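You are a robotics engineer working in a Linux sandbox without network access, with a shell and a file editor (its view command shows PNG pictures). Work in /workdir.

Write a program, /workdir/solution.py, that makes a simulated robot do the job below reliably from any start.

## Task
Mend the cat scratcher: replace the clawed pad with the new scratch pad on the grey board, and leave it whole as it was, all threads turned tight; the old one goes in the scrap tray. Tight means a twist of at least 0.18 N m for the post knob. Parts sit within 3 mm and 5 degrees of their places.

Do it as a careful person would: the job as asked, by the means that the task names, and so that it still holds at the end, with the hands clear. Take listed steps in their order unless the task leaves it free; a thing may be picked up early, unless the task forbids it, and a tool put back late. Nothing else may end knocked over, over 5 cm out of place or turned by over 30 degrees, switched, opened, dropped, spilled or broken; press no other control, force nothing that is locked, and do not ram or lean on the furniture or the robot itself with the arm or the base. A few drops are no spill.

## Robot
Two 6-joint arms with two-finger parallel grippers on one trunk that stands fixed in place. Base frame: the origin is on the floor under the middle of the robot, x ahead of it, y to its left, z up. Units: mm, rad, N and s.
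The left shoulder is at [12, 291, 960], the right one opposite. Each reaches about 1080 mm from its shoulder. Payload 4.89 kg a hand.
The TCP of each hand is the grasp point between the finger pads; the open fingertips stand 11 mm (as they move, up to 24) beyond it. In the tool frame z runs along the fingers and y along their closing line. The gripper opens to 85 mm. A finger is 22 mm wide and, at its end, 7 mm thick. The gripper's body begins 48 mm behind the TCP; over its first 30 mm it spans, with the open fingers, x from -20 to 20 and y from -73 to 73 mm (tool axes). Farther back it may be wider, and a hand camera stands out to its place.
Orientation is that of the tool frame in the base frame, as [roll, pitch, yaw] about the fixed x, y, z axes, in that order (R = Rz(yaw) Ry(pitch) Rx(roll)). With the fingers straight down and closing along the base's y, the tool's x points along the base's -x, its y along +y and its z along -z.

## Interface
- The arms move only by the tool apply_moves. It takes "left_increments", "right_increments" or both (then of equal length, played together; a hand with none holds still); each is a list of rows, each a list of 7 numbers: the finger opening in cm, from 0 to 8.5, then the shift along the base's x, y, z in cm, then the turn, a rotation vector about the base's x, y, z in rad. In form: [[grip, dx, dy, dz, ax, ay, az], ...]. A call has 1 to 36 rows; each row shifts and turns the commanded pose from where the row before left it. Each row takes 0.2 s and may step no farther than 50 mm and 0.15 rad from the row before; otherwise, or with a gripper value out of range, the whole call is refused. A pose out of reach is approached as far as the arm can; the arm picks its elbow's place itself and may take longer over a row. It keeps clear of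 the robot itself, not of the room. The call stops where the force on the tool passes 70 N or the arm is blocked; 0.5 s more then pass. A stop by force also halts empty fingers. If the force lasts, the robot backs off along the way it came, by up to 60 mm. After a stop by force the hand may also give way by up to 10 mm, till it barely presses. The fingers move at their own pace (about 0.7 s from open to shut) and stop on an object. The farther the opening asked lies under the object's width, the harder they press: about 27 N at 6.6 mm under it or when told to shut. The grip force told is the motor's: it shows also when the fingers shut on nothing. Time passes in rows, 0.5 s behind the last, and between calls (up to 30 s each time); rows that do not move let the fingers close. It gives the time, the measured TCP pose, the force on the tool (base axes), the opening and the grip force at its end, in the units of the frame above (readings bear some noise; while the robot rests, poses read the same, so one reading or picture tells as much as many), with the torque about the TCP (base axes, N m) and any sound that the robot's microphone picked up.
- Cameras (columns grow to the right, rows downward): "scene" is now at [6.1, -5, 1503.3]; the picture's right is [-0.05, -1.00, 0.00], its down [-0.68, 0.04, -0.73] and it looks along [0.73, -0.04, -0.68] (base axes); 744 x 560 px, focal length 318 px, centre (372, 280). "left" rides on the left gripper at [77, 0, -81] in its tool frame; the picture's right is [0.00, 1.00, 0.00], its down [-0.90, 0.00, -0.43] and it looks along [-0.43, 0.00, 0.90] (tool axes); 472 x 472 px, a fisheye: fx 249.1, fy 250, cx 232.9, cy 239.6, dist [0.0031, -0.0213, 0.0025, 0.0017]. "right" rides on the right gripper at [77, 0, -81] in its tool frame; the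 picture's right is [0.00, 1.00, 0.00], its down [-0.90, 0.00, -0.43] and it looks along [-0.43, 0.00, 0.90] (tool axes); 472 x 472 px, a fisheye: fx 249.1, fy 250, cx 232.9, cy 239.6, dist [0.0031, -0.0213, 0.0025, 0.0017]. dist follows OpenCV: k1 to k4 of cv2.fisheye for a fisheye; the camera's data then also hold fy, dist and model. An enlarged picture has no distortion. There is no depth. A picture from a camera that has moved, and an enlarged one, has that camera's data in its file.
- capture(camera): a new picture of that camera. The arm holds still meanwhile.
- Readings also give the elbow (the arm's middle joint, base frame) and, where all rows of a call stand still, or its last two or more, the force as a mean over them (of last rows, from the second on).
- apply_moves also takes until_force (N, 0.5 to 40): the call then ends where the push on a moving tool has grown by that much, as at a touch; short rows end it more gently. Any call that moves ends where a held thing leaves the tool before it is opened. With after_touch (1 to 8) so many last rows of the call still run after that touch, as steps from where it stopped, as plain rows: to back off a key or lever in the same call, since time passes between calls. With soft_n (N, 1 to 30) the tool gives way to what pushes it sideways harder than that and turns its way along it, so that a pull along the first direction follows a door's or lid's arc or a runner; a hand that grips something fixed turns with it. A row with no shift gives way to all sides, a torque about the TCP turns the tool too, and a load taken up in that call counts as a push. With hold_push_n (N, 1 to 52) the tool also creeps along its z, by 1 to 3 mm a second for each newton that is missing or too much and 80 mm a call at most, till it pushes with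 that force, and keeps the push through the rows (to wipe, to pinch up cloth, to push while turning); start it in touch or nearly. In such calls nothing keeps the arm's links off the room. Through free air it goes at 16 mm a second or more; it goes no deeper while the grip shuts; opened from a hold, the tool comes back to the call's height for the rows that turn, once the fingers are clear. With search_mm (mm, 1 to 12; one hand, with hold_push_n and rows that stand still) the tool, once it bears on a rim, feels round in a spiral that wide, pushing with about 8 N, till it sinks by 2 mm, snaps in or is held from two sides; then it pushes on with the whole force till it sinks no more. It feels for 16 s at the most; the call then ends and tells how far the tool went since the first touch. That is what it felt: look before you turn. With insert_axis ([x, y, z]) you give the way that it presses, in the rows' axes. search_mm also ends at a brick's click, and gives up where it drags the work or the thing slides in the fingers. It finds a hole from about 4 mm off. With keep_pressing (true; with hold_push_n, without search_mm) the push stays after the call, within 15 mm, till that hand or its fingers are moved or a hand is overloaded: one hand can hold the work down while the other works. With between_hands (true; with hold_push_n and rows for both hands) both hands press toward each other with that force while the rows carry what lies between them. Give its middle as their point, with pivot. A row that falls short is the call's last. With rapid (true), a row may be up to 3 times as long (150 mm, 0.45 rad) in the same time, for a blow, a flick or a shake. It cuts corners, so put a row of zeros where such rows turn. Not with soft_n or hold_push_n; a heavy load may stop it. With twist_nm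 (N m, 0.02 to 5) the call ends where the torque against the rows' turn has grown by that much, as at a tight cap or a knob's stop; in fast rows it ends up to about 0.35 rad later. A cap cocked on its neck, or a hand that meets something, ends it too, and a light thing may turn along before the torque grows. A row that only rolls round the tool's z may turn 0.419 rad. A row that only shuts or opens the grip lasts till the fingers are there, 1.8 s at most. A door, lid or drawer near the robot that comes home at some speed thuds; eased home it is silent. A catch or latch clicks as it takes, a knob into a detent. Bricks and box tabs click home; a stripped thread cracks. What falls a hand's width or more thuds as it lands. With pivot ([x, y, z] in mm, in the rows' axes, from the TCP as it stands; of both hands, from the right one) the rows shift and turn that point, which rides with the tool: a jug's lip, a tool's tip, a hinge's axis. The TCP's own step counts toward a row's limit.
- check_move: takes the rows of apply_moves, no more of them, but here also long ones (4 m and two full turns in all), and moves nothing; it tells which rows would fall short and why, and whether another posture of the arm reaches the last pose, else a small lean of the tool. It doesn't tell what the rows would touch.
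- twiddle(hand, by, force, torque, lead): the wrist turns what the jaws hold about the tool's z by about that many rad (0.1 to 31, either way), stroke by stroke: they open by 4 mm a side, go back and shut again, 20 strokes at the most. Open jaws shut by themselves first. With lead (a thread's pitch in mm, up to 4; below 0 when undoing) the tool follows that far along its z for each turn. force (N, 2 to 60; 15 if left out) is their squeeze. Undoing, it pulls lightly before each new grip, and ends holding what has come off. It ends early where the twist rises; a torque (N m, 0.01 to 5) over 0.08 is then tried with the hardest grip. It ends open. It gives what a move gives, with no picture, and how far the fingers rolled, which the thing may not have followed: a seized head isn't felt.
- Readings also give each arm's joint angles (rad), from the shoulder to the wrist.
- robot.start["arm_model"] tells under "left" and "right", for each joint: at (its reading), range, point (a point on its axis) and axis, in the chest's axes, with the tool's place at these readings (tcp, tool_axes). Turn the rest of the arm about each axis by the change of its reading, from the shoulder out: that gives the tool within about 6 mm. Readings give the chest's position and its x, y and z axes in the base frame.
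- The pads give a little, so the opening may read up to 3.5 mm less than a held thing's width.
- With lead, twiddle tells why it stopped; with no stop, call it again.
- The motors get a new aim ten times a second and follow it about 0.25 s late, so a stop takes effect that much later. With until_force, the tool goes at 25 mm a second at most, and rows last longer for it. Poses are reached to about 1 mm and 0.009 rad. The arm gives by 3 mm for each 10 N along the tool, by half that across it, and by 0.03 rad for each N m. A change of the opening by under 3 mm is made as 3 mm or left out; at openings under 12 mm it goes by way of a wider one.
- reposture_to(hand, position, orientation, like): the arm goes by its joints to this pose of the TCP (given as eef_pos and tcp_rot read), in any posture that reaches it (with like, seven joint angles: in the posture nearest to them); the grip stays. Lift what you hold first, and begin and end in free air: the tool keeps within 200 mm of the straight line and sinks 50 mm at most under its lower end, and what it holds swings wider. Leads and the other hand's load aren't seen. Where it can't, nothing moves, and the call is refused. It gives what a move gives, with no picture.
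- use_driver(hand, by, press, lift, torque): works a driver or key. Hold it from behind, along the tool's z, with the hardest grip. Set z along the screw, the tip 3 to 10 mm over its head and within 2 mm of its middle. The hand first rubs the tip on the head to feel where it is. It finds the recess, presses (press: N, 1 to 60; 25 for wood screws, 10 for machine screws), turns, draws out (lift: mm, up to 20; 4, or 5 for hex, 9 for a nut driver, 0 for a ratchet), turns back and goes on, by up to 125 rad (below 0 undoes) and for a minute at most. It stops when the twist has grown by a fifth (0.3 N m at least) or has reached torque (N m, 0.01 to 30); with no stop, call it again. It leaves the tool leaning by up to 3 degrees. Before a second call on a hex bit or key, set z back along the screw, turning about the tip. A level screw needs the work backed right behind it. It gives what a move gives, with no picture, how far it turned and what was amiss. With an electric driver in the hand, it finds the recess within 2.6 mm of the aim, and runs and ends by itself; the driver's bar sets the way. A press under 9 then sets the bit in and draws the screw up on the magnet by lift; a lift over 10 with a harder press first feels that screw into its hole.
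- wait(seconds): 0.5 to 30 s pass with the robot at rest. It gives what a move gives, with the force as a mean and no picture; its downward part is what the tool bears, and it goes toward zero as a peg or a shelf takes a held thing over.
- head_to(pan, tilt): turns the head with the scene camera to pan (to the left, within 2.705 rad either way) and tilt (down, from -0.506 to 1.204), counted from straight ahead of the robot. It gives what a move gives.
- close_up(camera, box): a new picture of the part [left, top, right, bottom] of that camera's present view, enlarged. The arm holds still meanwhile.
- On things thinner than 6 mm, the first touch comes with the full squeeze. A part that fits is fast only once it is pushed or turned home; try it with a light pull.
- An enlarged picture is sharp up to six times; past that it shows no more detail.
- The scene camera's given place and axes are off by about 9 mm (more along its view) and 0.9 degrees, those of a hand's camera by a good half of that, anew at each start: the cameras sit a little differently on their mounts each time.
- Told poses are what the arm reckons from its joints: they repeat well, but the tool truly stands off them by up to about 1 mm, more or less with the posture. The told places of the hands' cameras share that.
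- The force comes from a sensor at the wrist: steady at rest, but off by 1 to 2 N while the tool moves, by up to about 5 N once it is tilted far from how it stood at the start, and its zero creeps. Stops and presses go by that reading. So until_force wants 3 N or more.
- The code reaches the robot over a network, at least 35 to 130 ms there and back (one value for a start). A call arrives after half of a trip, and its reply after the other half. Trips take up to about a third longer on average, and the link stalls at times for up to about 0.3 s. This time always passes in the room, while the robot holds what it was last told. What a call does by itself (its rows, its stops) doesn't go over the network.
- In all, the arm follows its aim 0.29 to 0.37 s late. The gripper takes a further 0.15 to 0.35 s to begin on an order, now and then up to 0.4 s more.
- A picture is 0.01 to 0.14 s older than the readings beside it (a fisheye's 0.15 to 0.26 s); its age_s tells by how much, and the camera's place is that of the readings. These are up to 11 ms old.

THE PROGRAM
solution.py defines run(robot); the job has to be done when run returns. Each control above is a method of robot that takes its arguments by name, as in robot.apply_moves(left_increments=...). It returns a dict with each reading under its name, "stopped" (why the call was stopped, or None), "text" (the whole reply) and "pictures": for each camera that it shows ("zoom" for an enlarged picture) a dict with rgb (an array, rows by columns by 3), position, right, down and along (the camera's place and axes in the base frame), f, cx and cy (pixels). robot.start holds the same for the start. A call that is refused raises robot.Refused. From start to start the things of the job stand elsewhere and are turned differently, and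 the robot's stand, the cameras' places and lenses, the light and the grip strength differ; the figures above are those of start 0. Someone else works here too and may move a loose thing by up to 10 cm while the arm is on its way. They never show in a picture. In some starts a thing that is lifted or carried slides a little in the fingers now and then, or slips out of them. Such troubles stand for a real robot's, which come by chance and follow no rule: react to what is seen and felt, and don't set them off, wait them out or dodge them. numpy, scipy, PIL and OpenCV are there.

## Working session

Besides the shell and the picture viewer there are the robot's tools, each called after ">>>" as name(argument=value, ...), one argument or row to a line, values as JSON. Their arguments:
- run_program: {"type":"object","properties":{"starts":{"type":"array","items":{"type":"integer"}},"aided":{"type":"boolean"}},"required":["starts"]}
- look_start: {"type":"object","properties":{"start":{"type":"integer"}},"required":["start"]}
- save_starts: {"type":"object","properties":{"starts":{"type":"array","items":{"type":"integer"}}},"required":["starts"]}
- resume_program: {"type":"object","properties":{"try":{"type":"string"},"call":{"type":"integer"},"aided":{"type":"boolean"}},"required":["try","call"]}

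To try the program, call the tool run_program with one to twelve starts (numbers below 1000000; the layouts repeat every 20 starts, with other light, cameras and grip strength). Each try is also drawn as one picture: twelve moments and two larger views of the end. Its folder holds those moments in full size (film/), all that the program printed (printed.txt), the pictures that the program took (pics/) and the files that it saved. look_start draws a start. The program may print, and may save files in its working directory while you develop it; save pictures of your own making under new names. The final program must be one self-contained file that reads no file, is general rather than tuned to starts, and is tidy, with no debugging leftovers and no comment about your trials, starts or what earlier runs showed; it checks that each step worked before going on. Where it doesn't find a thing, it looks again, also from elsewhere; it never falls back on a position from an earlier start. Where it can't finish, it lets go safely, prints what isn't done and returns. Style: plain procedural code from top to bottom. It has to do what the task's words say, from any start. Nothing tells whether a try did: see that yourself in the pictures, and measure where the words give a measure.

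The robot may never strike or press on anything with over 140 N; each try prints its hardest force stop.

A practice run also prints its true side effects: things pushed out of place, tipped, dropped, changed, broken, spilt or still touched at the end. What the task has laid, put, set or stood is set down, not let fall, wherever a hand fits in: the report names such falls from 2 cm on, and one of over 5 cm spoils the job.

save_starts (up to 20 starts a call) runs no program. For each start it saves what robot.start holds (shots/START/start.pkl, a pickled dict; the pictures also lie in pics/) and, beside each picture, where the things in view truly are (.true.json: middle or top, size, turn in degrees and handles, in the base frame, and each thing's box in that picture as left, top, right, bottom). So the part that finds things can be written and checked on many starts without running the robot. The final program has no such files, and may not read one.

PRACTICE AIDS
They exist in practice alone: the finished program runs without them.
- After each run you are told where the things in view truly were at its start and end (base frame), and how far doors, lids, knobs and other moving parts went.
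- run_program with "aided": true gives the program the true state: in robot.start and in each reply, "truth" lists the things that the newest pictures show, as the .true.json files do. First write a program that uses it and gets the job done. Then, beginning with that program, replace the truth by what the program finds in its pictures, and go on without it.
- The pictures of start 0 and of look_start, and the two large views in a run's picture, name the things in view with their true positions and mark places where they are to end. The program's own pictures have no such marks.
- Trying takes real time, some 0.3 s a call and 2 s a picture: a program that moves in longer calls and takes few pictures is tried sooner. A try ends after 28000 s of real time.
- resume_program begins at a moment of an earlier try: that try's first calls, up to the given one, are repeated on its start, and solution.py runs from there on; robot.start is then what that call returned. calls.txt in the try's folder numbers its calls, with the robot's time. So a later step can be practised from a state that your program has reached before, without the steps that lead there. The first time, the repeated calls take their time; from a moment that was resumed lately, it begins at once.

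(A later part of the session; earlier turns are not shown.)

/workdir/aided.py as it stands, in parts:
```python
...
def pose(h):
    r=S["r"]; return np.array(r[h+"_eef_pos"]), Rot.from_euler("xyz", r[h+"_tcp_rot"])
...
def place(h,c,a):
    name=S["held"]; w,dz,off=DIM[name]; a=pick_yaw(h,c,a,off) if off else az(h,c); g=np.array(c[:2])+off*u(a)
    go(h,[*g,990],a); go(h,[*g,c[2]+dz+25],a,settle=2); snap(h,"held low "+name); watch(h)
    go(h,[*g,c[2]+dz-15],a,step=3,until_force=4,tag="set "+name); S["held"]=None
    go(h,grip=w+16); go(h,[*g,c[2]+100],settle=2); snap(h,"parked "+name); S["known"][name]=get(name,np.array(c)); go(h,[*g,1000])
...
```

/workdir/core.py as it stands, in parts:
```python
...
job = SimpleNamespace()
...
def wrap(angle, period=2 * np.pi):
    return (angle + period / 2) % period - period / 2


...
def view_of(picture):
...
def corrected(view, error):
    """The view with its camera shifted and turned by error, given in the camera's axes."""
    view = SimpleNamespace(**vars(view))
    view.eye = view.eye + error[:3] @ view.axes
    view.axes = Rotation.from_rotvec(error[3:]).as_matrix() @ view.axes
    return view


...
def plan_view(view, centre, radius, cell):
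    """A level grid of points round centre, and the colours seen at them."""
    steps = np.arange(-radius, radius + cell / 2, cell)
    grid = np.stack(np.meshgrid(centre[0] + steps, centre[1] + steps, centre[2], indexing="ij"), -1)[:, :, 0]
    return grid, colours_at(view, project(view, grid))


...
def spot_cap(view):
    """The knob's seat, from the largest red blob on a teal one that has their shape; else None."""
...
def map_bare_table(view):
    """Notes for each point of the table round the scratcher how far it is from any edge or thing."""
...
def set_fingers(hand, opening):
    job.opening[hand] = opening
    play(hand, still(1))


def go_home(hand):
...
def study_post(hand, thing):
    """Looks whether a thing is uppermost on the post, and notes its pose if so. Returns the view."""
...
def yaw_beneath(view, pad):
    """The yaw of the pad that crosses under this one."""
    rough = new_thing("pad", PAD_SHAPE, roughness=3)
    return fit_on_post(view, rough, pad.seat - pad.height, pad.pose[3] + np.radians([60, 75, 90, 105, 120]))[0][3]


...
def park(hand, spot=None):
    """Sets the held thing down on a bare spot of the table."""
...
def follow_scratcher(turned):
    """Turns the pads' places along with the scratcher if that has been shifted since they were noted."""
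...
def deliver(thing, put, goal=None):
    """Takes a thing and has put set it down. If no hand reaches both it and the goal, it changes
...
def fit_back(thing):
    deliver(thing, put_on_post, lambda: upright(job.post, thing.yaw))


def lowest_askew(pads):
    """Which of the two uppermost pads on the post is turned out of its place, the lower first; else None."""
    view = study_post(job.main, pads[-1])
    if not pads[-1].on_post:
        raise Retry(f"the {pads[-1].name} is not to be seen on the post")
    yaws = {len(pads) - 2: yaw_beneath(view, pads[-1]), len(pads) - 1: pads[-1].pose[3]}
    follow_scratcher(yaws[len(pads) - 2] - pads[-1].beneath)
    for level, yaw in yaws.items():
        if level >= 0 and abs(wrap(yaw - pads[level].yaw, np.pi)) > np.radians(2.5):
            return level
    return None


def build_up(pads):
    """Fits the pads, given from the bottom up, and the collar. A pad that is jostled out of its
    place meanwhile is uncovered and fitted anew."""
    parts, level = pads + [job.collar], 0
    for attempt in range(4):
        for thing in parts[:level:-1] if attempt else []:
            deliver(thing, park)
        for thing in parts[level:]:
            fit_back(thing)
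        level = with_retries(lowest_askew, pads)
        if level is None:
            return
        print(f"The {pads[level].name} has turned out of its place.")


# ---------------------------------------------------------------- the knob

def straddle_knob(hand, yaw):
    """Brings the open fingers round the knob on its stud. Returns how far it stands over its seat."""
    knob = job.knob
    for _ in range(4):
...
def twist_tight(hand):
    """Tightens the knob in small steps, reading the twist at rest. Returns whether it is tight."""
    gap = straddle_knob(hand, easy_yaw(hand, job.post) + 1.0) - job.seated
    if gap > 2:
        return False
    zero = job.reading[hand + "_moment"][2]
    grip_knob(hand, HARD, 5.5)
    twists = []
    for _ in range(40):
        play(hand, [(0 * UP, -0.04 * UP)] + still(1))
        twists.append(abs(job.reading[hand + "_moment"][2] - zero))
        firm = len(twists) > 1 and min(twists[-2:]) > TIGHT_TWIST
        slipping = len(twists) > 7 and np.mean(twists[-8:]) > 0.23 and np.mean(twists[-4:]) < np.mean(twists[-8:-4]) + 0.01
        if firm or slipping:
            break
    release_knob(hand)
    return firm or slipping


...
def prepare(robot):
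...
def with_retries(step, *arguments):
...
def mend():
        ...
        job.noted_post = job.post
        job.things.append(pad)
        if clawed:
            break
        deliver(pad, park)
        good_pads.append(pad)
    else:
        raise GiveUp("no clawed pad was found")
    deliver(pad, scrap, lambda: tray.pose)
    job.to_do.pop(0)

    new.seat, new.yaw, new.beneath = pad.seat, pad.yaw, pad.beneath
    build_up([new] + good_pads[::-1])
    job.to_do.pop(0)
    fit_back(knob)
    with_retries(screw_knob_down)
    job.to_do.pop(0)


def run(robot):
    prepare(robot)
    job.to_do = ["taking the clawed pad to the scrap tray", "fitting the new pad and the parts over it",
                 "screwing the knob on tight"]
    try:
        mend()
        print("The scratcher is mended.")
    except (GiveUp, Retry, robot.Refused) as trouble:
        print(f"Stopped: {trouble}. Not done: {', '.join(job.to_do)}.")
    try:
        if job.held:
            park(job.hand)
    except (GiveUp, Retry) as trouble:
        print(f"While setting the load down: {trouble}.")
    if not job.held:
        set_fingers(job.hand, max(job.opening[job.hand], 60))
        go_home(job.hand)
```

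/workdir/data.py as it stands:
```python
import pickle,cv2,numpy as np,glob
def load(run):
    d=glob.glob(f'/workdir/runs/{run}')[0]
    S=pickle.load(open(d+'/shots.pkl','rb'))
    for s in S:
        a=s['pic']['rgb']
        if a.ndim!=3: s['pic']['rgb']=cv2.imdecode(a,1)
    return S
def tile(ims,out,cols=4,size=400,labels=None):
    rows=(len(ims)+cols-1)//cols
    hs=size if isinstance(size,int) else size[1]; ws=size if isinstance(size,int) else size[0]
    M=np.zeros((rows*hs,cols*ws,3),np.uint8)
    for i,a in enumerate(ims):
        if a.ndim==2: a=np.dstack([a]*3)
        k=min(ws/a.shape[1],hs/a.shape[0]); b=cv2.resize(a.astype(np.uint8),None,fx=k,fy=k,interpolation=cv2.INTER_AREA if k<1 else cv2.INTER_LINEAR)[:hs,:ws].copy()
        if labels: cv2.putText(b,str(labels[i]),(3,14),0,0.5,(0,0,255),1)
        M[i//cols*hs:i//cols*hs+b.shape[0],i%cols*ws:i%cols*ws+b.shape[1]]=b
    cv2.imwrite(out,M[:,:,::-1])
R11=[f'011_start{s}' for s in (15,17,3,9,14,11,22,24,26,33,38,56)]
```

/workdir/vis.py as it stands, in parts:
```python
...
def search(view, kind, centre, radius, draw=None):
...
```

```bash
cd /workdir && python - <<'E'
s=open('core.py').read()
def rep(a,b,n=1):
    global s
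    assert s.count(a)==n,(s.count(a),a)
    s=s.replace(a,b)
a=s[s.index("def lowest_askew(pads):"):s.index("# ---------------------------------------------------------------- the knob")]
rep(a,'''def lowest_askew(pads):
    """Which of the two uppermost pads is not seen in its place on the post, the lower first; else None."""
    top = len(pads) - 1
    view = study_post(job.main, pads[top])
    if not pads[top].on_post:
        pads[top].on_post = True  # The collar holds it there.
        return top
    beneath = yaw_beneath(view, pads[top])
    follow_scratcher(beneath - pads[top].beneath)
    for level, yaw in [(top - 1, beneath), (top, pads[top].pose[3])]:
        if level >= 0 and abs(wrap(yaw - pads[level].yaw, np.pi)) > np.radians(2.5):
            return level
    return None


def build_up(pads):
    """Fits the pads, given from the bottom up, and the collar. A pad that is jostled out of its
    place meanwhile is uncovered and fitted anew. Returns whether they all sit straight."""
    parts, level = pads + [job.collar], 0
    for attempt in range(4):
        if attempt:
            print(f"Trying again: the {parts[level].name} has turned out of its place.")
            for thing in reversed(parts[level + 1:]):
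                deliver(thing, park)
        for thing in parts[level:]:
            fit_back(thing)
        level = with_retries(lowest_askew, pads)
        if level is None:
            return True
    return False


''')
rep('''    deliver(pad, scrap, lambda: tray.pose)
    job.to_do.pop(0)
''','''    deliver(pad, scrap, lambda: tray.pose)
    del job.to_do["scrap"]
''')
rep('''    build_up([new] + good_pads[::-1])
    job.to_do.pop(0)
    fit_back(knob)
    with_retries(screw_knob_down)
    job.to_do.pop(0)
''','''    if build_up([new] + good_pads[::-1]):
        del job.to_do["build"]
    fit_back(knob)
    with_retries(screw_knob_down)
    del job.to_do["tighten"]
''')
a=s[s.index("def run(robot):"):]
rep(a,'''def run(robot):
    prepare(robot)
    job.to_do = {"scrap": "taking the clawed pad to the scrap tray",
                 "build": "setting the new pad and the parts over it straight on the post",
                 "tighten": "screwing the knob on tight"}
    try:
        mend()
    except (GiveUp, Retry, robot.Refused) as trouble:
        print(f"Stopped: {trouble}.")
    try:
        if job.held:
            park(job.hand)
    except (GiveUp, Retry, robot.Refused) as trouble:
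        print(f"While setting the load down: {trouble}.")
    try:
        if not job.held:
            set_fingers(job.hand, max(job.opening[job.hand], 60))
            go_home(job.hand)
    except (Retry, robot.Refused) as trouble:
        print(f"While drawing the hand back: {trouble}.")
    print(f"Not done: {'; '.join(job.to_do.values())}." if job.to_do else "The scratcher is mended.")
''')
rep('''        slipping = len(twists) > 7 and np.mean(twists[-8:]) > 0.23 and np.mean(twists[-4:]) < np.mean(twists[-8:-4]) + 0.01
''','''        # If the fingers or the base slip round first, the twist stays level; that must still be well over 0.18.
        slipping = (len(twists) > 7 and np.mean(twists[-8:]) > 0.23
                    and np.mean(twists[-4:]) < np.mean(twists[-8:-4]) + 0.01)
''')
open('core.py','w').write(s)
E
awk 'length>120{print FILENAME": "FNR": "length}' core.py; python - <<'E'
import ast,re
s=open('/workdir/core.py').read();t=ast.parse(s)
names=[n.name for n in t.body if isinstance(n,(ast.FunctionDef,ast.ClassDef))]+[x.id for n in t.body if isinstance(n,ast.Assign) for tg in n.targets for x in ast.walk(tg) if isinstance(x,ast.Name)]
print('unused',[n for n in names if len(re.findall(r'\b'+n+r'\b',s))<2])
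print(sorted(set(re.findall(r'job\.(\w+)',s))))
print([l for l in s.split('\n') if re.search(r'open\(|truth|start\b|trial|debug',l)])
E
grep -h "=twist_tight" runs/019_*/log.txt runs/021_*/log.txt | sed -E 's/.*\((True|False), \[(.*)\],.*/\1 \2/' | awk '{printf "%s n=%d: ", $1, NF-1; for(i=NF-3;i<=NF;i++) printf "%s ", $i; print ""}' | paste - - -
```

```text
unused []
['clear', 'collar', 'error', 'grid', 'hand', 'held', 'kept_free', 'knob', 'main', 'mount', 'new', 'noted_post', 'opening', 'post', 'reading', 'robot', 'room', 'seated', 'table', 'things', 'to_do', 'tray', 'unloaded', 'whole']
['    job.robot, job.reading = robot, robot.start', '    job.whole = {camera: view_of(picture) for camera, picture in robot.start["pictures"].items()}']
True n=19: 0.27, 0.3, 0.31, 0.34 	True n=10: 0.21, 0.22, 0.27, 0.29 	True n=15: 0.13, 0.08, 0.27, 0.3 
True n=18: 0.16, 0.2, 0.33, 0.38 	True n=21: 0.12, 0.15, 0.38, 0.48 	True n=16: 0.24, 0.26, 0.3, 0.42 
True n=15: 0.14, 0.16, 0.27, 0.27 	True n=19: 0.16, 0.22, 0.33, 0.35 	True n=17: 0.26, 0.21, 0.32, 0.38 
[443 n=30: -0.6] base yaw -119.0') 	True n=15: 0.2, 0.2, 0.31, 0.3 	True n=34: 0.33, 0.23, 0.34, 0.32 
True n=18: 0.04, 0.09, 0.29, 0.36 	True n=14: 0.2, 0.18, 0.31, 0.32 	True n=26: 0.27, 0.25, 0.34, 0.31 
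[412 n=29: 0.1] base yaw -115.0') 	True n=17: 0.27, 0.24, 0.46, 0.47 	[426 n=30: -1.2] base yaw -66.0') 
True n=12: 0.27, 0.25, 0.3, 0.29 	True n=10: 0.2, 0.26, 0.3, 0.3 	True n=17: 0.27, 0.21, 0.32, 0.3 
[450 n=30: -1.1] base yaw -107.0') 		
```

```bash
cd /workdir && grep "=twist_tight" runs/019_*/log.txt runs/021_*/log.txt | grep -v "(True\|(False" | cut -c1-270; sed -n '/^def twist_tight/,/^# ----.*the job/p' core.py
```

```text
runs/019_start209/log.txt:[443  714.0]   =twist_tight (np.True_, [0.07, 0.05, 0.11, 0.09, 0.08, 0.1, 0.11, 0.13, 0.04, 0.17, 0.22, 0.15, 0.22, 0.25, 0.29, 0.29, 0.29, 0.24, 0.24, 0.2], '| err [-0.7, -0.6] base yaw -119.0')
runs/021_start216/log.txt:[412  702.2]   =twist_tight (np.True_, [0.03, 0.05, 0.04, 0.07, 0.08, 0.1, 0.13, 0.12, 0.18, 0.22, 0.14, 0.16, 0.26, 0.24, 0.28, 0.2, 0.24, 0.22, 0.17], '| err [0.5, 0.1] base yaw -115.0')
runs/021_start218/log.txt:[426  704.2]   =twist_tight (np.True_, [-0.01, 0.06, 0.05, 0.04, 0.04, 0.11, 0.12, 0.11, 0.13, 0.14, 0.14, 0.18, 0.21, 0.22, 0.27, 0.28, 0.25, 0.24, 0.24, 0.2], '| err [0.4, -1.2] base yaw -66.0')
runs/021_start231/log.txt:[450  760.7]   =twist_tight (np.True_, [0.07, 0.04, 0.06, 0.06, 0.06, 0.1, 0.1, 0.1, 0.14, 0.15, 0.17, 0.19, 0.22, 0.26, 0.27, 0.24, 0.23, 0.29, 0.23, 0.2], '| err [-0.4, -1.1] base yaw -107.0')
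def twist_tight(hand):
    """Tightens the knob in small steps, reading the twist at rest. Returns whether it is tight."""
    gap = straddle_knob(hand, easy_yaw(hand, job.post) + 1.0) - job.seated
    if gap > 2:
        return False
    zero = job.reading[hand + "_moment"][2]
    grip_knob(hand, HARD, 5.5)
    twists = []
    for _ in range(40):
        play(hand, [(0 * UP, -0.04 * UP)] + still(1))
        twists.append(abs(job.reading[hand + "_moment"][2] - zero))
        firm = len(twists) > 1 and min(twists[-2:]) > TIGHT_TWIST
        # If the fingers or the base slip round first, the twist stays level; that must still be well over 0.18.
        slipping = (len(twists) > 7 and np.mean(twists[-8:]) > 0.23
                    and np.mean(twists[-4:]) < np.mean(twists[-8:-4]) + 0.01)
        if firm or slipping:
            break
    release_knob(hand)
    return firm or slipping


# ---------------------------------------------------------------- the job
```

```bash
cd /workdir && cp core.py solution.py && cp core.py core_023.py && python -c "import solution"
```

```text
(no output)
```

>>> run_program(
  starts=[300,301,302,303,304,305,306,307,308,309,310,311],
)

```text
start 300: the program ran to its end; ended at 760 s after 441 calls; force stops 0; side effects: none; picture: runs/023_start300/film.png
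truly, at the start (base frame, mm): scratcher base middle [728.0, -63.0, 844.0], turned -88.0 degrees; scratch pad middle [728.0, -63.0, 785.0], turned -148.0 degrees; scratch pad middle [728.0, -63.0, 815.0], turned -58.0 degrees; scratch pad middle [728.0, -63.0, 845.0], turned -148.0 degrees; scratch pad middle [838.0, -358.0, 761.0], turned -72.0 degrees; scratch pad middle [728.0, -63.0, 905.0], turned -158.0 degrees; post collar middle [728.0, -63.0, 927.0], turned -88.0 degrees; post knob middle [728.0, -63.0, 949.0], turned -88.0 degrees; clawed pad middle [728.0, -63.0, 875.0], turned -68.0 degrees; scrap top [744.0, 232.0, 744.0], turned -102.0 degrees
truly, at the end (base frame, mm): scratcher base middle [731.0, -64.0, 844.0], turned -88.0 degrees; scratch pad middle [731.0, -64.0, 785.0], turned -148.0 degrees; scratch pad middle [731.0, -64.0, 815.0], turned -58.0 degrees; scratch pad middle [731.0, -64.0, 845.0], turned -148.0 degrees; scratch pad middle [730.0, -64.0, 875.0], turned -68.0 degrees; scratch pad middle [730.0, -64.0, 905.0], turned -158.0 degrees; post collar middle [731.0, -63.0, 927.0], turned -88.0 degrees; post knob middle [731.0, -64.0, 949.0], turned 87.0 degrees; clawed pad middle [741.0, 232.0, 759.0], turned 168.0 degrees; scrap top [744.0, 232.0, 744.0], turned -102.0 degrees
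truly, parts that move: gift box right front ear turns from 90 (shut) to 0 (open) degrees: 0 at the start, 0 to 0 on the way, 0 at the end
The scratcher is mended.

start 301: the program ran to its end; ended at 733 s after 441 calls; force stops 0; side effects: none; picture: runs/023_start301/film.png
truly, at the start (base frame, mm): scratcher base middle [831.0, 51.0, 844.0], turned -78.0 degrees; scratch pad middle [831.0, 51.0, 785.0], turned -138.0 degrees; scratch pad middle [831.0, 51.0, 815.0], turned -48.0 degrees; scratch pad middle [831.0, 51.0, 845.0], turned -138.0 degrees; scratch pad middle [832.0, -317.0, 761.0], turned -66.0 degrees; scratch pad middle [831.0, 51.0, 905.0], turned -148.0 degrees; post collar middle [831.0, 51.0, 927.0], turned -78.0 degrees; post knob middle [831.0, 51.0, 949.0], turned -78.0 degrees; clawed pad middle [831.0, 51.0, 875.0], turned -58.0 degrees; scrap top [822.0, 335.0, 744.0], turned -55.0 degrees
truly, at the end (base frame, mm): scratcher base middle [830.0, 51.0, 844.0], turned -78.0 degrees; scratch pad middle [830.0, 52.0, 785.0], turned -138.0 degrees; scratch pad middle [830.0, 52.0, 815.0], turned -48.0 degrees; scratch pad middle [830.0, 52.0, 845.0], turned -138.0 degrees; scratch pad middle [830.0, 52.0, 875.0], turned 122.0 degrees; scratch pad middle [830.0, 52.0, 905.0], turned -148.0 degrees; post collar middle [829.0, 51.0, 927.0], turned -85.0 degrees; post knob middle [830.0, 51.0, 949.0], turned 142.0 degrees; clawed pad middle [823.0, 334.0, 759.0], turned -145.0 degrees; scrap top [822.0, 335.0, 744.0], turned -55.0 degrees
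truly, parts that move: gift box right front ear turns from 90 (shut) to 0 (open) degrees: 0 at the start, 0 to 0 on the way, 0 at the end
The scratcher is mended.

start 302: the program ran to its end; ended at 712 s after 437 calls; force stops 0; side effects: none; picture: runs/023_start302/film.png
truly, at the start (base frame, mm): scratcher base middle [737.0, 68.0, 844.0], turned -103.0 degrees; scratch pad middle [737.0, 68.0, 785.0], turned -163.0 degrees; scratch pad middle [737.0, 68.0, 815.0], turned -73.0 degrees; scratch pad middle [737.0, 68.0, 845.0], turned -163.0 degrees; scratch pad middle [783.0, -283.0, 761.0], turned 179.0 degrees; scratch pad middle [737.0, 68.0, 905.0], turned -173.0 degrees; post collar middle [737.0, 68.0, 927.0], turned -103.0 degrees; post knob middle [737.0, 68.0, 949.0], turned -103.0 degrees; clawed pad middle [737.0, 68.0, 875.0], turned -83.0 degrees; scrap top [828.0, 316.0, 744.0], turned -112.0 degrees; grey board middle [773.0, -267.0, 743.0], turned -77.0 degrees
truly, at the end (base frame, mm): scratcher base middle [737.0, 68.0, 844.0], turned -103.0 degrees; scratch pad middle [737.0, 68.0, 785.0], turned -163.0 degrees; scratch pad middle [737.0, 68.0, 815.0], turned -73.0 degrees; scratch pad middle [737.0, 68.0, 845.0], turned -163.0 degrees; scratch pad middle [738.0, 67.0, 875.0], turned -83.0 degrees; scratch pad middle [737.0, 69.0, 905.0], turned -173.0 degrees; post collar middle [737.0, 68.0, 927.0], turned -102.0 degrees; post knob middle [737.0, 68.0, 949.0], turned 115.0 degrees; clawed pad middle [828.0, 315.0, 759.0], turned -22.0 degrees; scrap top [828.0, 316.0, 744.0], turned -112.0 degrees
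The scratcher is mended.

start 303: the program ran to its end; ended at 801 s after 478 calls; force stops 0; side effects: none; picture: runs/023_start303/film.png
truly, at the start (base frame, mm): scratcher base middle [791.0, -93.0, 844.0], turned -99.0 degrees; scratch pad middle [791.0, -93.0, 785.0], turned -159.0 degrees; scratch pad middle [791.0, -93.0, 815.0], turned -69.0 degrees; scratch pad middle [791.0, -93.0, 845.0], turned -159.0 degrees; scratch pad middle [788.0, -384.0, 761.0], turned -35.0 degrees; scratch pad middle [791.0, -93.0, 905.0], turned -169.0 degrees; post collar middle [791.0, -93.0, 927.0], turned -99.0 degrees; post knob middle [791.0, -93.0, 949.0], turned -99.0 degrees; clawed pad middle [791.0, -93.0, 875.0], turned -79.0 degrees; scrap top [840.0, 189.0, 744.0], turned -80.0 degrees; grey board middle [864.0, -392.0, 743.0], turned -88.0 degrees
truly, at the end (base frame, mm): scratcher base middle [791.0, -92.0, 844.0], turned -99.0 degrees; scratch pad middle [790.0, -92.0, 785.0], turned -159.0 degrees; scratch pad middle [790.0, -92.0, 815.0], turned -69.0 degrees; scratch pad middle [790.0, -92.0, 845.0], turned -159.0 degrees; scratch pad middle [790.0, -93.0, 875.0], turned 101.0 degrees; scratch pad middle [790.0, -93.0, 905.0], turned -170.0 degrees; post collar middle [791.0, -92.0, 927.0], turned -98.0 degrees; post knob middle [791.0, -92.0, 949.0], turned 119.0 degrees; clawed pad middle [842.0, 185.0, 759.0], turned -170.0 degrees; scrap top [840.0, 189.0, 744.0], turned -80.0 degrees
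truly, parts that move: gift box right front ear turns from 90 (shut) to 0 (open) degrees: 0 at the start, 0 to 0 on the way, 0 at the end; gift box left front ear turns from 90 (shut) to 0 (open) degrees: -0 at the start, -0 to -0 on the way, -0 at the end
Trying again: the fingers did not get round the good pad.
The scratcher is mended.

start 304: the program ran to its end; ended at 686 s after 419 calls; force stops 0; side effects: none; picture: runs/023_start304/film.png
truly, at the start (base frame, mm): scratcher base middle [765.0, 42.0, 844.0], turned -115.0 degrees; scratch pad middle [765.0, 42.0, 785.0], turned -175.0 degrees; scratch pad middle [765.0, 42.0, 815.0], turned -85.0 degrees; scratch pad middle [765.0, 42.0, 845.0], turned -175.0 degrees; scratch pad middle [672.0, -302.0, 761.0], turned 35.0 degrees; scratch pad middle [765.0, 42.0, 905.0], turned 175.0 degrees; post collar middle [765.0, 42.0, 927.0], turned -115.0 degrees; post knob middle [765.0, 42.0, 949.0], turned -115.0 degrees; clawed pad middle [765.0, 42.0, 875.0], turned -95.0 degrees; scrap top [789.0, 291.0, 744.0], turned -77.0 degrees
truly, at the end (base frame, mm): scratcher base middle [765.0, 43.0, 844.0], turned -115.0 degrees; scratch pad middle [765.0, 43.0, 785.0], turned -175.0 degrees; scratch pad middle [765.0, 43.0, 815.0], turned -85.0 degrees; scratch pad middle [765.0, 43.0, 845.0], turned -175.0 degrees; scratch pad middle [765.0, 43.0, 875.0], turned -95.0 degrees; scratch pad middle [765.0, 43.0, 905.0], turned 175.0 degrees; post collar middle [765.0, 43.0, 927.0], turned -116.0 degrees; post knob middle [765.0, 43.0, 949.0], turned 110.0 degrees; clawed pad middle [790.0, 289.0, 759.0], turned 14.0 degrees; scrap top [789.0, 291.0, 744.0], turned -77.0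 degrees
truly, parts that move: gift box right front ear turns from 90 (shut) to 0 (open) degrees: 0 at the start, 0 to 0 on the way, 0 at the end
The scratcher is mended.

start 305: the program ran to its end; ended at 902 s after 559 calls; force stops 0; side effects: none; picture: runs/023_start305/film.png
truly, at the start (base frame, mm): scratcher base middle [839.0, -136.0, 844.0], turned -87.0 degrees; scratch pad middle [839.0, -136.0, 785.0], turned -147.0 degrees; scratch pad middle [839.0, -136.0, 815.0], turned -57.0 degrees; scratch pad middle [839.0, -136.0, 845.0], turned -147.0 degrees; scratch pad middle [731.0, -379.0, 761.0], turned -135.0 degrees; scratch pad middle [839.0, -136.0, 905.0], turned -157.0 degrees; post collar middle [839.0, -136.0, 927.0], turned -87.0 degrees; post knob middle [839.0, -136.0, 949.0], turned -87.0 degrees; clawed pad middle [839.0, -136.0, 875.0], turned -67.0 degrees; scrap top [825.0, 287.0, 744.0], turned -125.0 degrees
truly, at the end (base frame, mm): scratcher base middle [839.0, -136.0, 844.0], turned -87.0 degrees; scratch pad middle [838.0, -136.0, 785.0], turned -147.0 degrees; scratch pad middle [838.0, -136.0, 815.0], turned -57.0 degrees; scratch pad middle [838.0, -136.0, 845.0], turned -147.0 degrees; scratch pad middle [838.0, -137.0, 875.0], turned 113.0 degrees; scratch pad middle [839.0, -136.0, 905.0], turned -157.0 degrees; post collar middle [838.0, -136.0, 927.0], turned -92.0 degrees; post knob middle [839.0, -136.0, 949.0], turned 132.0 degrees; clawed pad middle [823.0, 289.0, 759.0], turned -37.0 degrees; scrap top [825.0, 287.0, 744.0], turned -125.0 degrees
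truly, parts that move: gift box left front ear turns from 90 (shut) to 0 (open) degrees: -0 at the start, -0 to -0 on the way, -0 at the end; gift box front wall turns from 90 (shut) to 0 (open) degrees: -0 at the start, -0 to -0 on the way, -0 at the end
Trying again: the fingers did not get round the clawed pad.
Trying again: the good pad has swung in the fingers.
Trying again: the good pad does not go onto the post.
The scratcher is mended.

start 306: the program ran to its end; ended at 758 s after 453 calls; force stops 0; side effects: none; picture: runs/023_start306/film.png
truly, at the start (base frame, mm): scratcher base middle [778.0, -50.0, 844.0], turned -67.0 degrees; scratch pad middle [778.0, -50.0, 785.0], turned -127.0 degrees; scratch pad middle [778.0, -50.0, 815.0], turned -37.0 degrees; scratch pad middle [778.0, -50.0, 845.0], turned -127.0 degrees; scratch pad middle [781.0, -371.0, 761.0], turned -150.0 degrees; scratch pad middle [778.0, -50.0, 905.0], turned -137.0 degrees; post collar middle [778.0, -50.0, 927.0], turned -67.0 degrees; post knob middle [778.0, -50.0, 949.0], turned -67.0 degrees; clawed pad middle [778.0, -50.0, 875.0], turned -47.0 degrees; scrap top [725.0, 252.0, 744.0], turned -87.0 degrees; scrap tray middle [725.0, 252.0, 757.0], turned -87.0 degrees; grey board middle [773.0, -375.0, 743.0], turned -104.0 degrees
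truly, at the end (base frame, mm): scratcher base middle [778.0, -50.0, 844.0], turned -67.0 degrees; scratch pad middle [778.0, -50.0, 785.0], turned -127.0 degrees; scratch pad middle [778.0, -50.0, 815.0], turned -37.0 degrees; scratch pad middle [778.0, -50.0, 845.0], turned -127.0 degrees; scratch pad middle [778.0, -51.0, 875.0], turned 134.0 degrees; scratch pad middle [778.0, -49.0, 905.0], turned -137.0 degrees; post collar middle [777.0, -50.0, 927.0], turned -65.0 degrees; post knob middle [778.0, -50.0, 949.0], turned 147.0 degrees; clawed pad middle [721.0, 253.0, 759.0], turned 3.0 degrees; scrap top [725.0, 252.0, 744.0], turned -87.0 degrees
truly, parts that move: gift box right front ear turns from 90 (shut) to 0 (open) degrees: 0 at the start, 0 to 0 on the way, 0 at the end
The scratcher is mended.

start 307: the program ran to its end; ended at 403 s after 219 calls; force stops 0; side effects: cs pad4 is still touched; picture: runs/023_start307/film.png
truly, at the start (base frame, mm): scratcher base middle [806.0, -33.0, 844.0], turned -113.0 degrees; scratch pad middle [806.0, -33.0, 785.0], turned -173.0 degrees; scratch pad middle [806.0, -33.0, 815.0], turned -83.0 degrees; scratch pad middle [806.0, -33.0, 845.0], turned -173.0 degrees; scratch pad middle [865.0, -353.0, 761.0], turned -132.0 degrees; scratch pad middle [806.0, -33.0, 905.0], turned 177.0 degrees; post collar middle [806.0, -33.0, 927.0], turned -113.0 degrees; post knob middle [806.0, -33.0, 949.0], turned -113.0 degrees; clawed pad middle [806.0, -33.0, 875.0], turned -93.0 degrees; scrap top [797.0, 218.0, 744.0], turned -80.0 degrees
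truly, at the end (base frame, mm): scratcher base middle [806.0, -33.0, 844.0], turned -112.0 degrees; scratch pad middle [807.0, -33.0, 785.0], turned -173.0 degrees; scratch pad middle [806.0, -33.0, 815.0], turned -83.0 degrees; scratch pad middle [807.0, -33.0, 845.0], turned -173.0 degrees; scratch pad middle [726.0, -31.0, 981.0], turned -91.0 degrees; scratch pad middle [838.0, -261.0, 755.0], turned -165.0 degrees; post collar middle [714.0, -281.0, 747.0], turned -135.0 degrees; post knob middle [847.0, -198.0, 755.0], turned 140.0 degrees; clawed pad middle [797.0, 217.0, 759.0], turned -170.0 degrees; scrap top [797.0, 218.0, 744.0], turned -80.0 degrees; scrap tray middle [797.0, 218.0, 757.0], turned -80.0 degrees; grey board middle [832.0, -403.0, 743.0], turned -76.0 degrees; scratcher leaflet middle [1141.0, -139.0, 873.0], turned -91.0 degrees
truly, parts that move: gift box right front ear turns from 90 (shut) to 0 (open) degrees: 0 at the start, 0 to 0 on the way, 0 at the end
Stopped: the new pad cannot be set down.
While setting the load down: the new pad cannot be set down.
Not done: setting the new pad and the parts over it straight on the post; screwing the knob on tight.

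start 308: the program ran to its end; ended at 740 s after 450 calls; force stops 0; side effects: none; picture: runs/023_start308/film.png
truly, at the start (base frame, mm): scratcher base middle [747.0, -11.0, 844.0], turned -46.0 degrees; scratch pad middle [747.0, -11.0, 785.0], turned -106.0 degrees; scratch pad middle [747.0, -11.0, 815.0], turned -16.0 degrees; scratch pad middle [747.0, -11.0, 845.0], turned -106.0 degrees; scratch pad middle [676.0, -289.0, 761.0], turned 111.0 degrees; scratch pad middle [747.0, -11.0, 905.0], turned -116.0 degrees; post collar middle [747.0, -11.0, 927.0], turned -46.0 degrees; post knob middle [747.0, -11.0, 949.0], turned -46.0 degrees; clawed pad middle [747.0, -11.0, 875.0], turned -26.0 degrees; scrap top [770.0, 328.0, 744.0], turned -89.0 degrees; grey board middle [750.0, -280.0, 743.0], turned -97.0 degrees
truly, at the end (base frame, mm): scratcher base middle [747.0, -10.0, 844.0], turned -46.0 degrees; scratch pad middle [747.0, -10.0, 785.0], turned -106.0 degrees; scratch pad middle [747.0, -10.0, 815.0], turned -16.0 degrees; scratch pad middle [747.0, -10.0, 845.0], turned -106.0 degrees; scratch pad middle [748.0, -10.0, 875.0], turned 155.0 degrees; scratch pad middle [746.0, -10.0, 905.0], turned -116.0 degrees; post collar middle [748.0, -10.0, 927.0], turned -47.0 degrees; post knob middle [747.0, -10.0, 949.0], turned 170.0 degrees; clawed pad middle [769.0, 329.0, 759.0], turned 1.0 degrees; scrap top [770.0, 328.0, 744.0], turned -89.0 degrees
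The scratcher is mended.

start 309: the program ran to its end; ended at 784 s after 441 calls; force stops 0; side effects: none; picture: runs/023_start309/film.png
truly, at the start (base frame, mm): scratcher base middle [796.0, -74.0, 844.0], turned -119.0 degrees; scratch pad middle [796.0, -74.0, 785.0], turned -179.0 degrees; scratch pad middle [796.0, -74.0, 815.0], turned -89.0 degrees; scratch pad middle [796.0, -74.0, 845.0], turned -179.0 degrees; scratch pad middle [767.0, -378.0, 761.0], turned 88.0 degrees; scratch pad middle [796.0, -74.0, 905.0], turned 171.0 degrees; post collar middle [796.0, -74.0, 927.0], turned -119.0 degrees; post knob middle [796.0, -74.0, 949.0], turned -119.0 degrees; clawed pad middle [796.0, -74.0, 875.0], turned -99.0 degrees; scrap top [819.0, 283.0, 744.0], turned -70.0 degrees
truly, at the end (base frame, mm): scratcher base middle [795.0, -74.0, 844.0], turned -120.0 degrees; scratch pad middle [795.0, -74.0, 785.0], turned -180.0 degrees; scratch pad middle [795.0, -74.0, 815.0], turned -90.0 degrees; scratch pad middle [795.0, -74.0, 845.0], turned -180.0 degrees; scratch pad middle [795.0, -75.0, 875.0], turned -99.0 degrees; scratch pad middle [795.0, -75.0, 905.0], turned 170.0 degrees; post collar middle [795.0, -74.0, 927.0], turned -120.0 degrees; post knob middle [795.0, -74.0, 949.0], turned 98.0 degrees; clawed pad middle [819.0, 283.0, 759.0], turned -160.0 degrees; scrap top [819.0, 283.0, 744.0], turned -70.0 degrees
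truly, parts that move: gift box left front ear turns from 90 (shut) to 0 (open) degrees: -0 at the start, -0 to -0 on the way, -0 at the end
The scratcher is mended.

start 310: the program ran to its end; ended at 671 s after 426 calls; force stops 0; side effects: none; picture: runs/023_start310/film.png
truly, at the start (base frame, mm): scratcher base middle [712.0, -51.0, 844.0], turned -74.0 degrees; scratch pad middle [712.0, -51.0, 785.0], turned -134.0 degrees; scratch pad middle [712.0, -51.0, 815.0], turned -44.0 degrees; scratch pad middle [712.0, -51.0, 845.0], turned -134.0 degrees; scratch pad middle [832.0, -305.0, 761.0], turned 1.0 degrees; scratch pad middle [712.0, -51.0, 905.0], turned -144.0 degrees; post collar middle [712.0, -51.0, 927.0], turned -74.0 degrees; post knob middle [712.0, -51.0, 949.0], turned -74.0 degrees; clawed pad middle [712.0, -51.0, 875.0], turned -54.0 degrees; scrap top [780.0, 244.0, 744.0], turned -93.0 degrees
truly, at the end (base frame, mm): scratcher base middle [713.0, -50.0, 844.0], turned -74.0 degrees; scratch pad middle [713.0, -50.0, 785.0], turned -134.0 degrees; scratch pad middle [713.0, -50.0, 815.0], turned -44.0 degrees; scratch pad middle [713.0, -50.0, 845.0], turned -134.0 degrees; scratch pad middle [713.0, -50.0, 875.0], turned -54.0 degrees; scratch pad middle [712.0, -49.0, 905.0], turned -144.0 degrees; post collar middle [712.0, -50.0, 927.0], turned -80.0 degrees; post knob middle [713.0, -50.0, 949.0], turned 163.0 degrees; clawed pad middle [781.0, 243.0, 759.0], turned -3.0 degrees; scrap top [780.0, 243.0, 744.0], turned -93.0 degrees
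Trying again: the post knob left the fingers.
The scratcher is mended.

start 311: the program ran to its end; ended at 1068 s after 624 calls; force stops 0; side effects: none; picture: runs/023_start311/film.png
truly, at the start (base frame, mm): scratcher base middle [831.0, 54.0, 844.0], turned -103.0 degrees; scratch pad middle [831.0, 54.0, 785.0], turned -163.0 degrees; scratch pad middle [831.0, 54.0, 815.0], turned -73.0 degrees; scratch pad middle [831.0, 54.0, 845.0], turned -163.0 degrees; scratch pad middle [797.0, -292.0, 761.0], turned -144.0 degrees; scratch pad middle [831.0, 54.0, 905.0], turned -173.0 degrees; post collar middle [831.0, 54.0, 927.0], turned -103.0 degrees; post knob middle [831.0, 54.0, 949.0], turned -103.0 degrees; clawed pad middle [831.0, 54.0, 875.0], turned -83.0 degrees; scrap top [834.0, 339.0, 744.0], turned -60.0 degrees
truly, at the end (base frame, mm): scratcher base middle [832.0, 53.0, 844.0], turned -104.0 degrees; scratch pad middle [832.0, 53.0, 785.0], turned -163.0 degrees; scratch pad middle [832.0, 53.0, 815.0], turned -73.0 degrees; scratch pad middle [832.0, 53.0, 845.0], turned -163.0 degrees; scratch pad middle [832.0, 53.0, 875.0], turned 99.0 degrees; scratch pad middle [832.0, 54.0, 905.0], turned -174.0 degrees; post collar middle [831.0, 54.0, 927.0], turned -104.0 degrees; post knob middle [832.0, 53.0, 949.0], turned 106.0 degrees; clawed pad middle [834.0, 324.0, 759.0], turned -134.0 degrees; scrap top [833.0, 342.0, 744.0], turned -61.0 degrees
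truly, parts that move: gift box right front ear turns from 90 (shut) to 0 (open) degrees: 0 at the start, 0 to 0 on the way, 0 at the end
Trying again: the fingers did not get round the new pad.
Trying again: the good pad has turned out of its place.
The scratcher is mended.
```

```bash
cd /workdir && ls runs/023_start307 && ls runs/023_start307/pics | tail -12 && tail -25 runs/023_start307/calls.txt | paste - - - - -
```

```text
calls.txt
film
film.png
pics
printed.txt
solution.py
236_left.json
236_left.png
237_left.json
237_left.png
242_right.json
242_right.png
249_right.json
249_right.png
255_zoom.json
255_zoom.png
256_right.json
256_right.png
195 353.9 s apply_moves	196 358.6 s apply_moves	197 359.7 s wait	198 361.1 s apply_moves	199 363.3 s apply_moves
200 363.4 s capture	201 364.3 s capture	202 367.2 s apply_moves	203 371.4 s apply_moves	204 375.7 s apply_moves
205 377.7 s apply_moves	206 377.8 s capture	207 384.2 s apply_moves	208 385.6 s apply_moves	209 387.0 s apply_moves
210 389.8 s apply_moves	211 391.2 s apply_moves	212 391.3 s capture	213 393.4 s apply_moves	214 395.4 s apply_moves
215 397.6 s apply_moves	216 400.6 s apply_moves	217 402.0 s apply_moves	218 402.1 s close_up	219 402.5 s capture
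```

View /workdir/runs/023_start307/film.png

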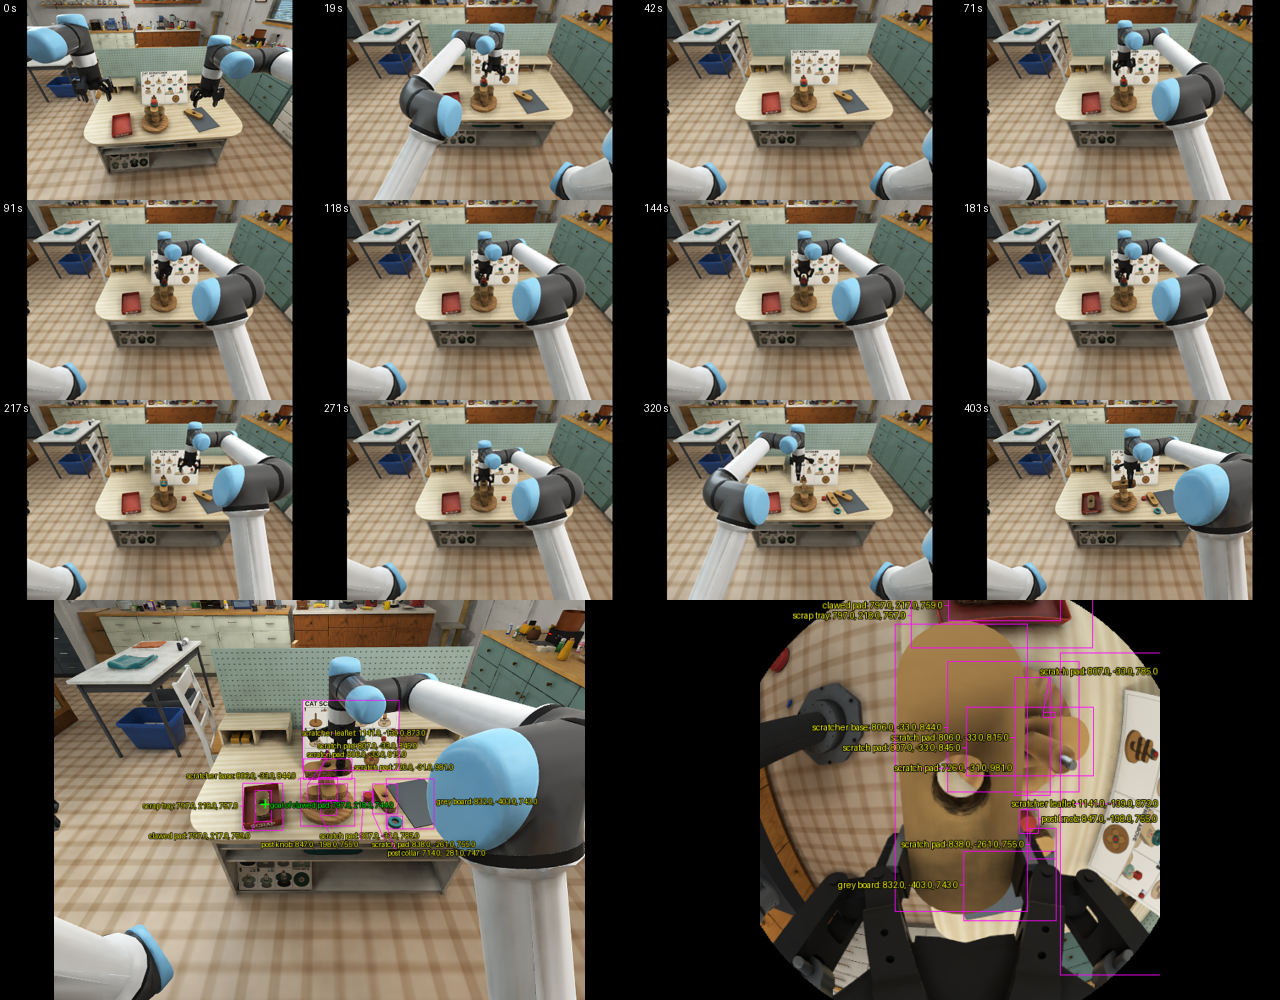

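```bash
cd /workdir && ls runs/023_start307/pics | grep png | head -8 | paste -s && cat > t36.py <<'E'
import core as C, numpy as np, cv2, json, glob, sys, re
from data import tile
def load(f):
    p=json.load(open(f[:-4]+'.json'));p['rgb']=cv2.imread(f)[...,::-1].copy();return p
ims=[]
POST={300:(728,-63),301:(831,51),302:(737,68),303:(791,-93),304:(765,42),305:(839,-136),306:(778,-50),307:(806,-33),308:(747,-11),309:(796,-74),310:(712,-51),311:(831,54)}
for k in [int(a) for a in sys.argv[1:]]:
    F=sorted(glob.glob(f'runs/023_start{k}/pics/*_scene.png'));Z=sorted(glob.glob(f'runs/023_start{k}/pics/*_zoom.png'))
    f=[x for x in F if x[-13:-10]<Z[0][-12:-9]][-1];p=load(f)
    if k==307: print(f,{a:b for a,b in p.items() if a!='rgb'})
    v=C.view_of(p);seat=C.spot_cap(C.view_of(load(Z[0])))
    C.job.post=np.array([*POST[k],934.]);C.job.table=740
    v=C.corrected(v,np.r_[v.axes@(C.job.post-seat),0,0,0]);C.map_bare_table(v)
    g,rgb=C.plan_view(v,[*POST[k],740],700,4)
    im=rgb.copy();im[C.job.room>0]=im[C.job.room>0]*[0.5,1,0.5]
    ims+=[np.uint8(x[::-1,::-1][105:245,25:325]) for x in(rgb,im)]
cv2.imwrite('v/a.png',cv2.resize(np.vstack([np.hstack(ims[i:i+2]) for i in range(0,len(ims),2)])[...,::-1],None,fx=2,fy=2))
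E
python t36.py 307 303 311
```

```text
000_left.png	000_right.png	000_scene.png	005_scene.png	006_zoom.png	010_left.png	011_zoom.png	013_zoom.png
runs/023_start307/pics/005_scene.png {'position': [6.2, -0.1, 1503.1], 'right': [-0.0008, -1.0, 0.0], 'down': [-0.6825, 0.0006, -0.7308], 'along': [0.7308, -0.0006, -0.6825], 'f': 384.6, 'cx': 372.0, 'cy': 280.0, 'age_s': 0.044}
```

View /workdir/v/a.png

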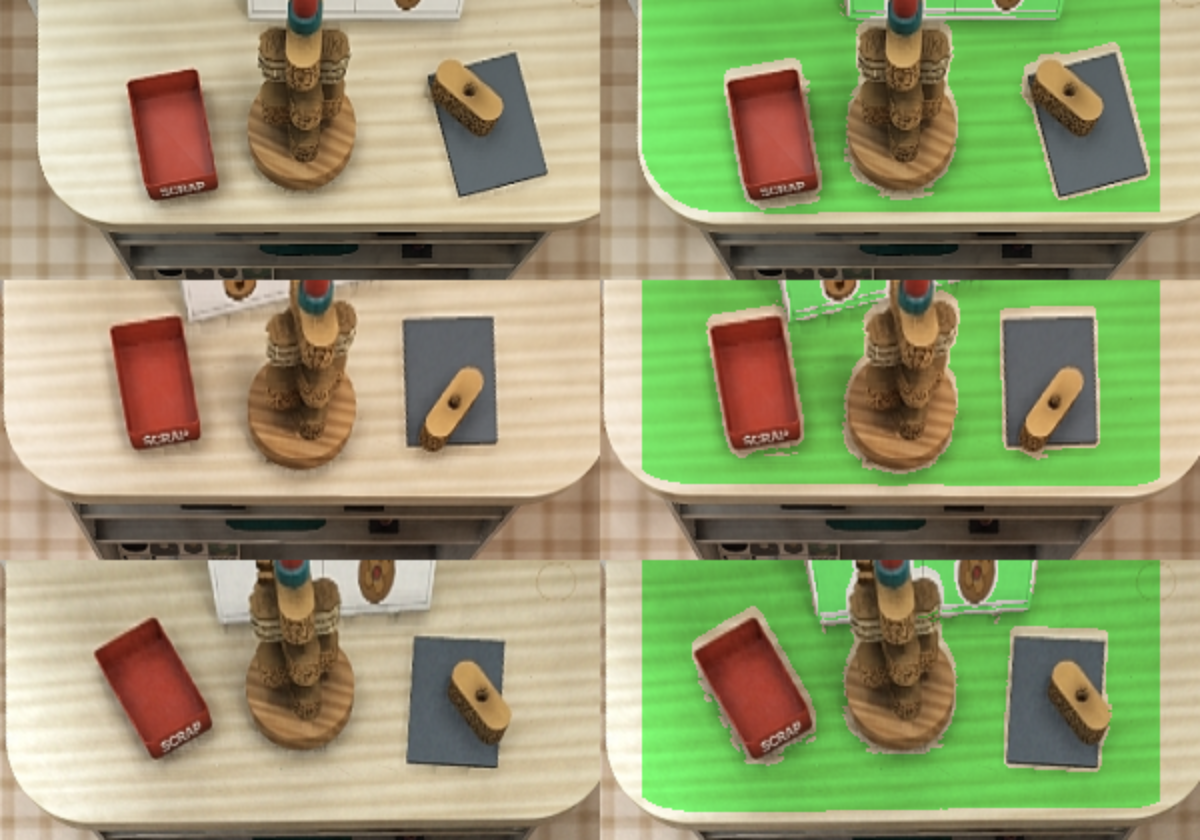

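```bash
cd /workdir && python - <<'E'
import glob,json,cv2,numpy as np
from data import tile
F=[]
for f in sorted(glob.glob('runs/023_start311/pics/*_left.png')):
    p=json.load(open(f[:-4]+'.json'))['position']
    if p[1]>130 and p[0]>700 and 150<int(f[-12:-9])<330: F.append(f);print(f[-12:],p)
tile([cv2.imread(f)[...,::-1].copy() for f in F[-8:]],'v/a.png',4,380,[f[-12:-9] for f in F[-8:]])
E
```

```text
229_left.png [826.4, 139.4, 1079.0]
232_left.png [798.1, 316.1, 906.1]
233_left.png [798.1, 316.1, 906.2]
240_left.png [799.2, 316.6, 941.9]
241_left.png [799.2, 316.6, 941.7]
304_left.png [817.4, 161.1, 1082.9]
```

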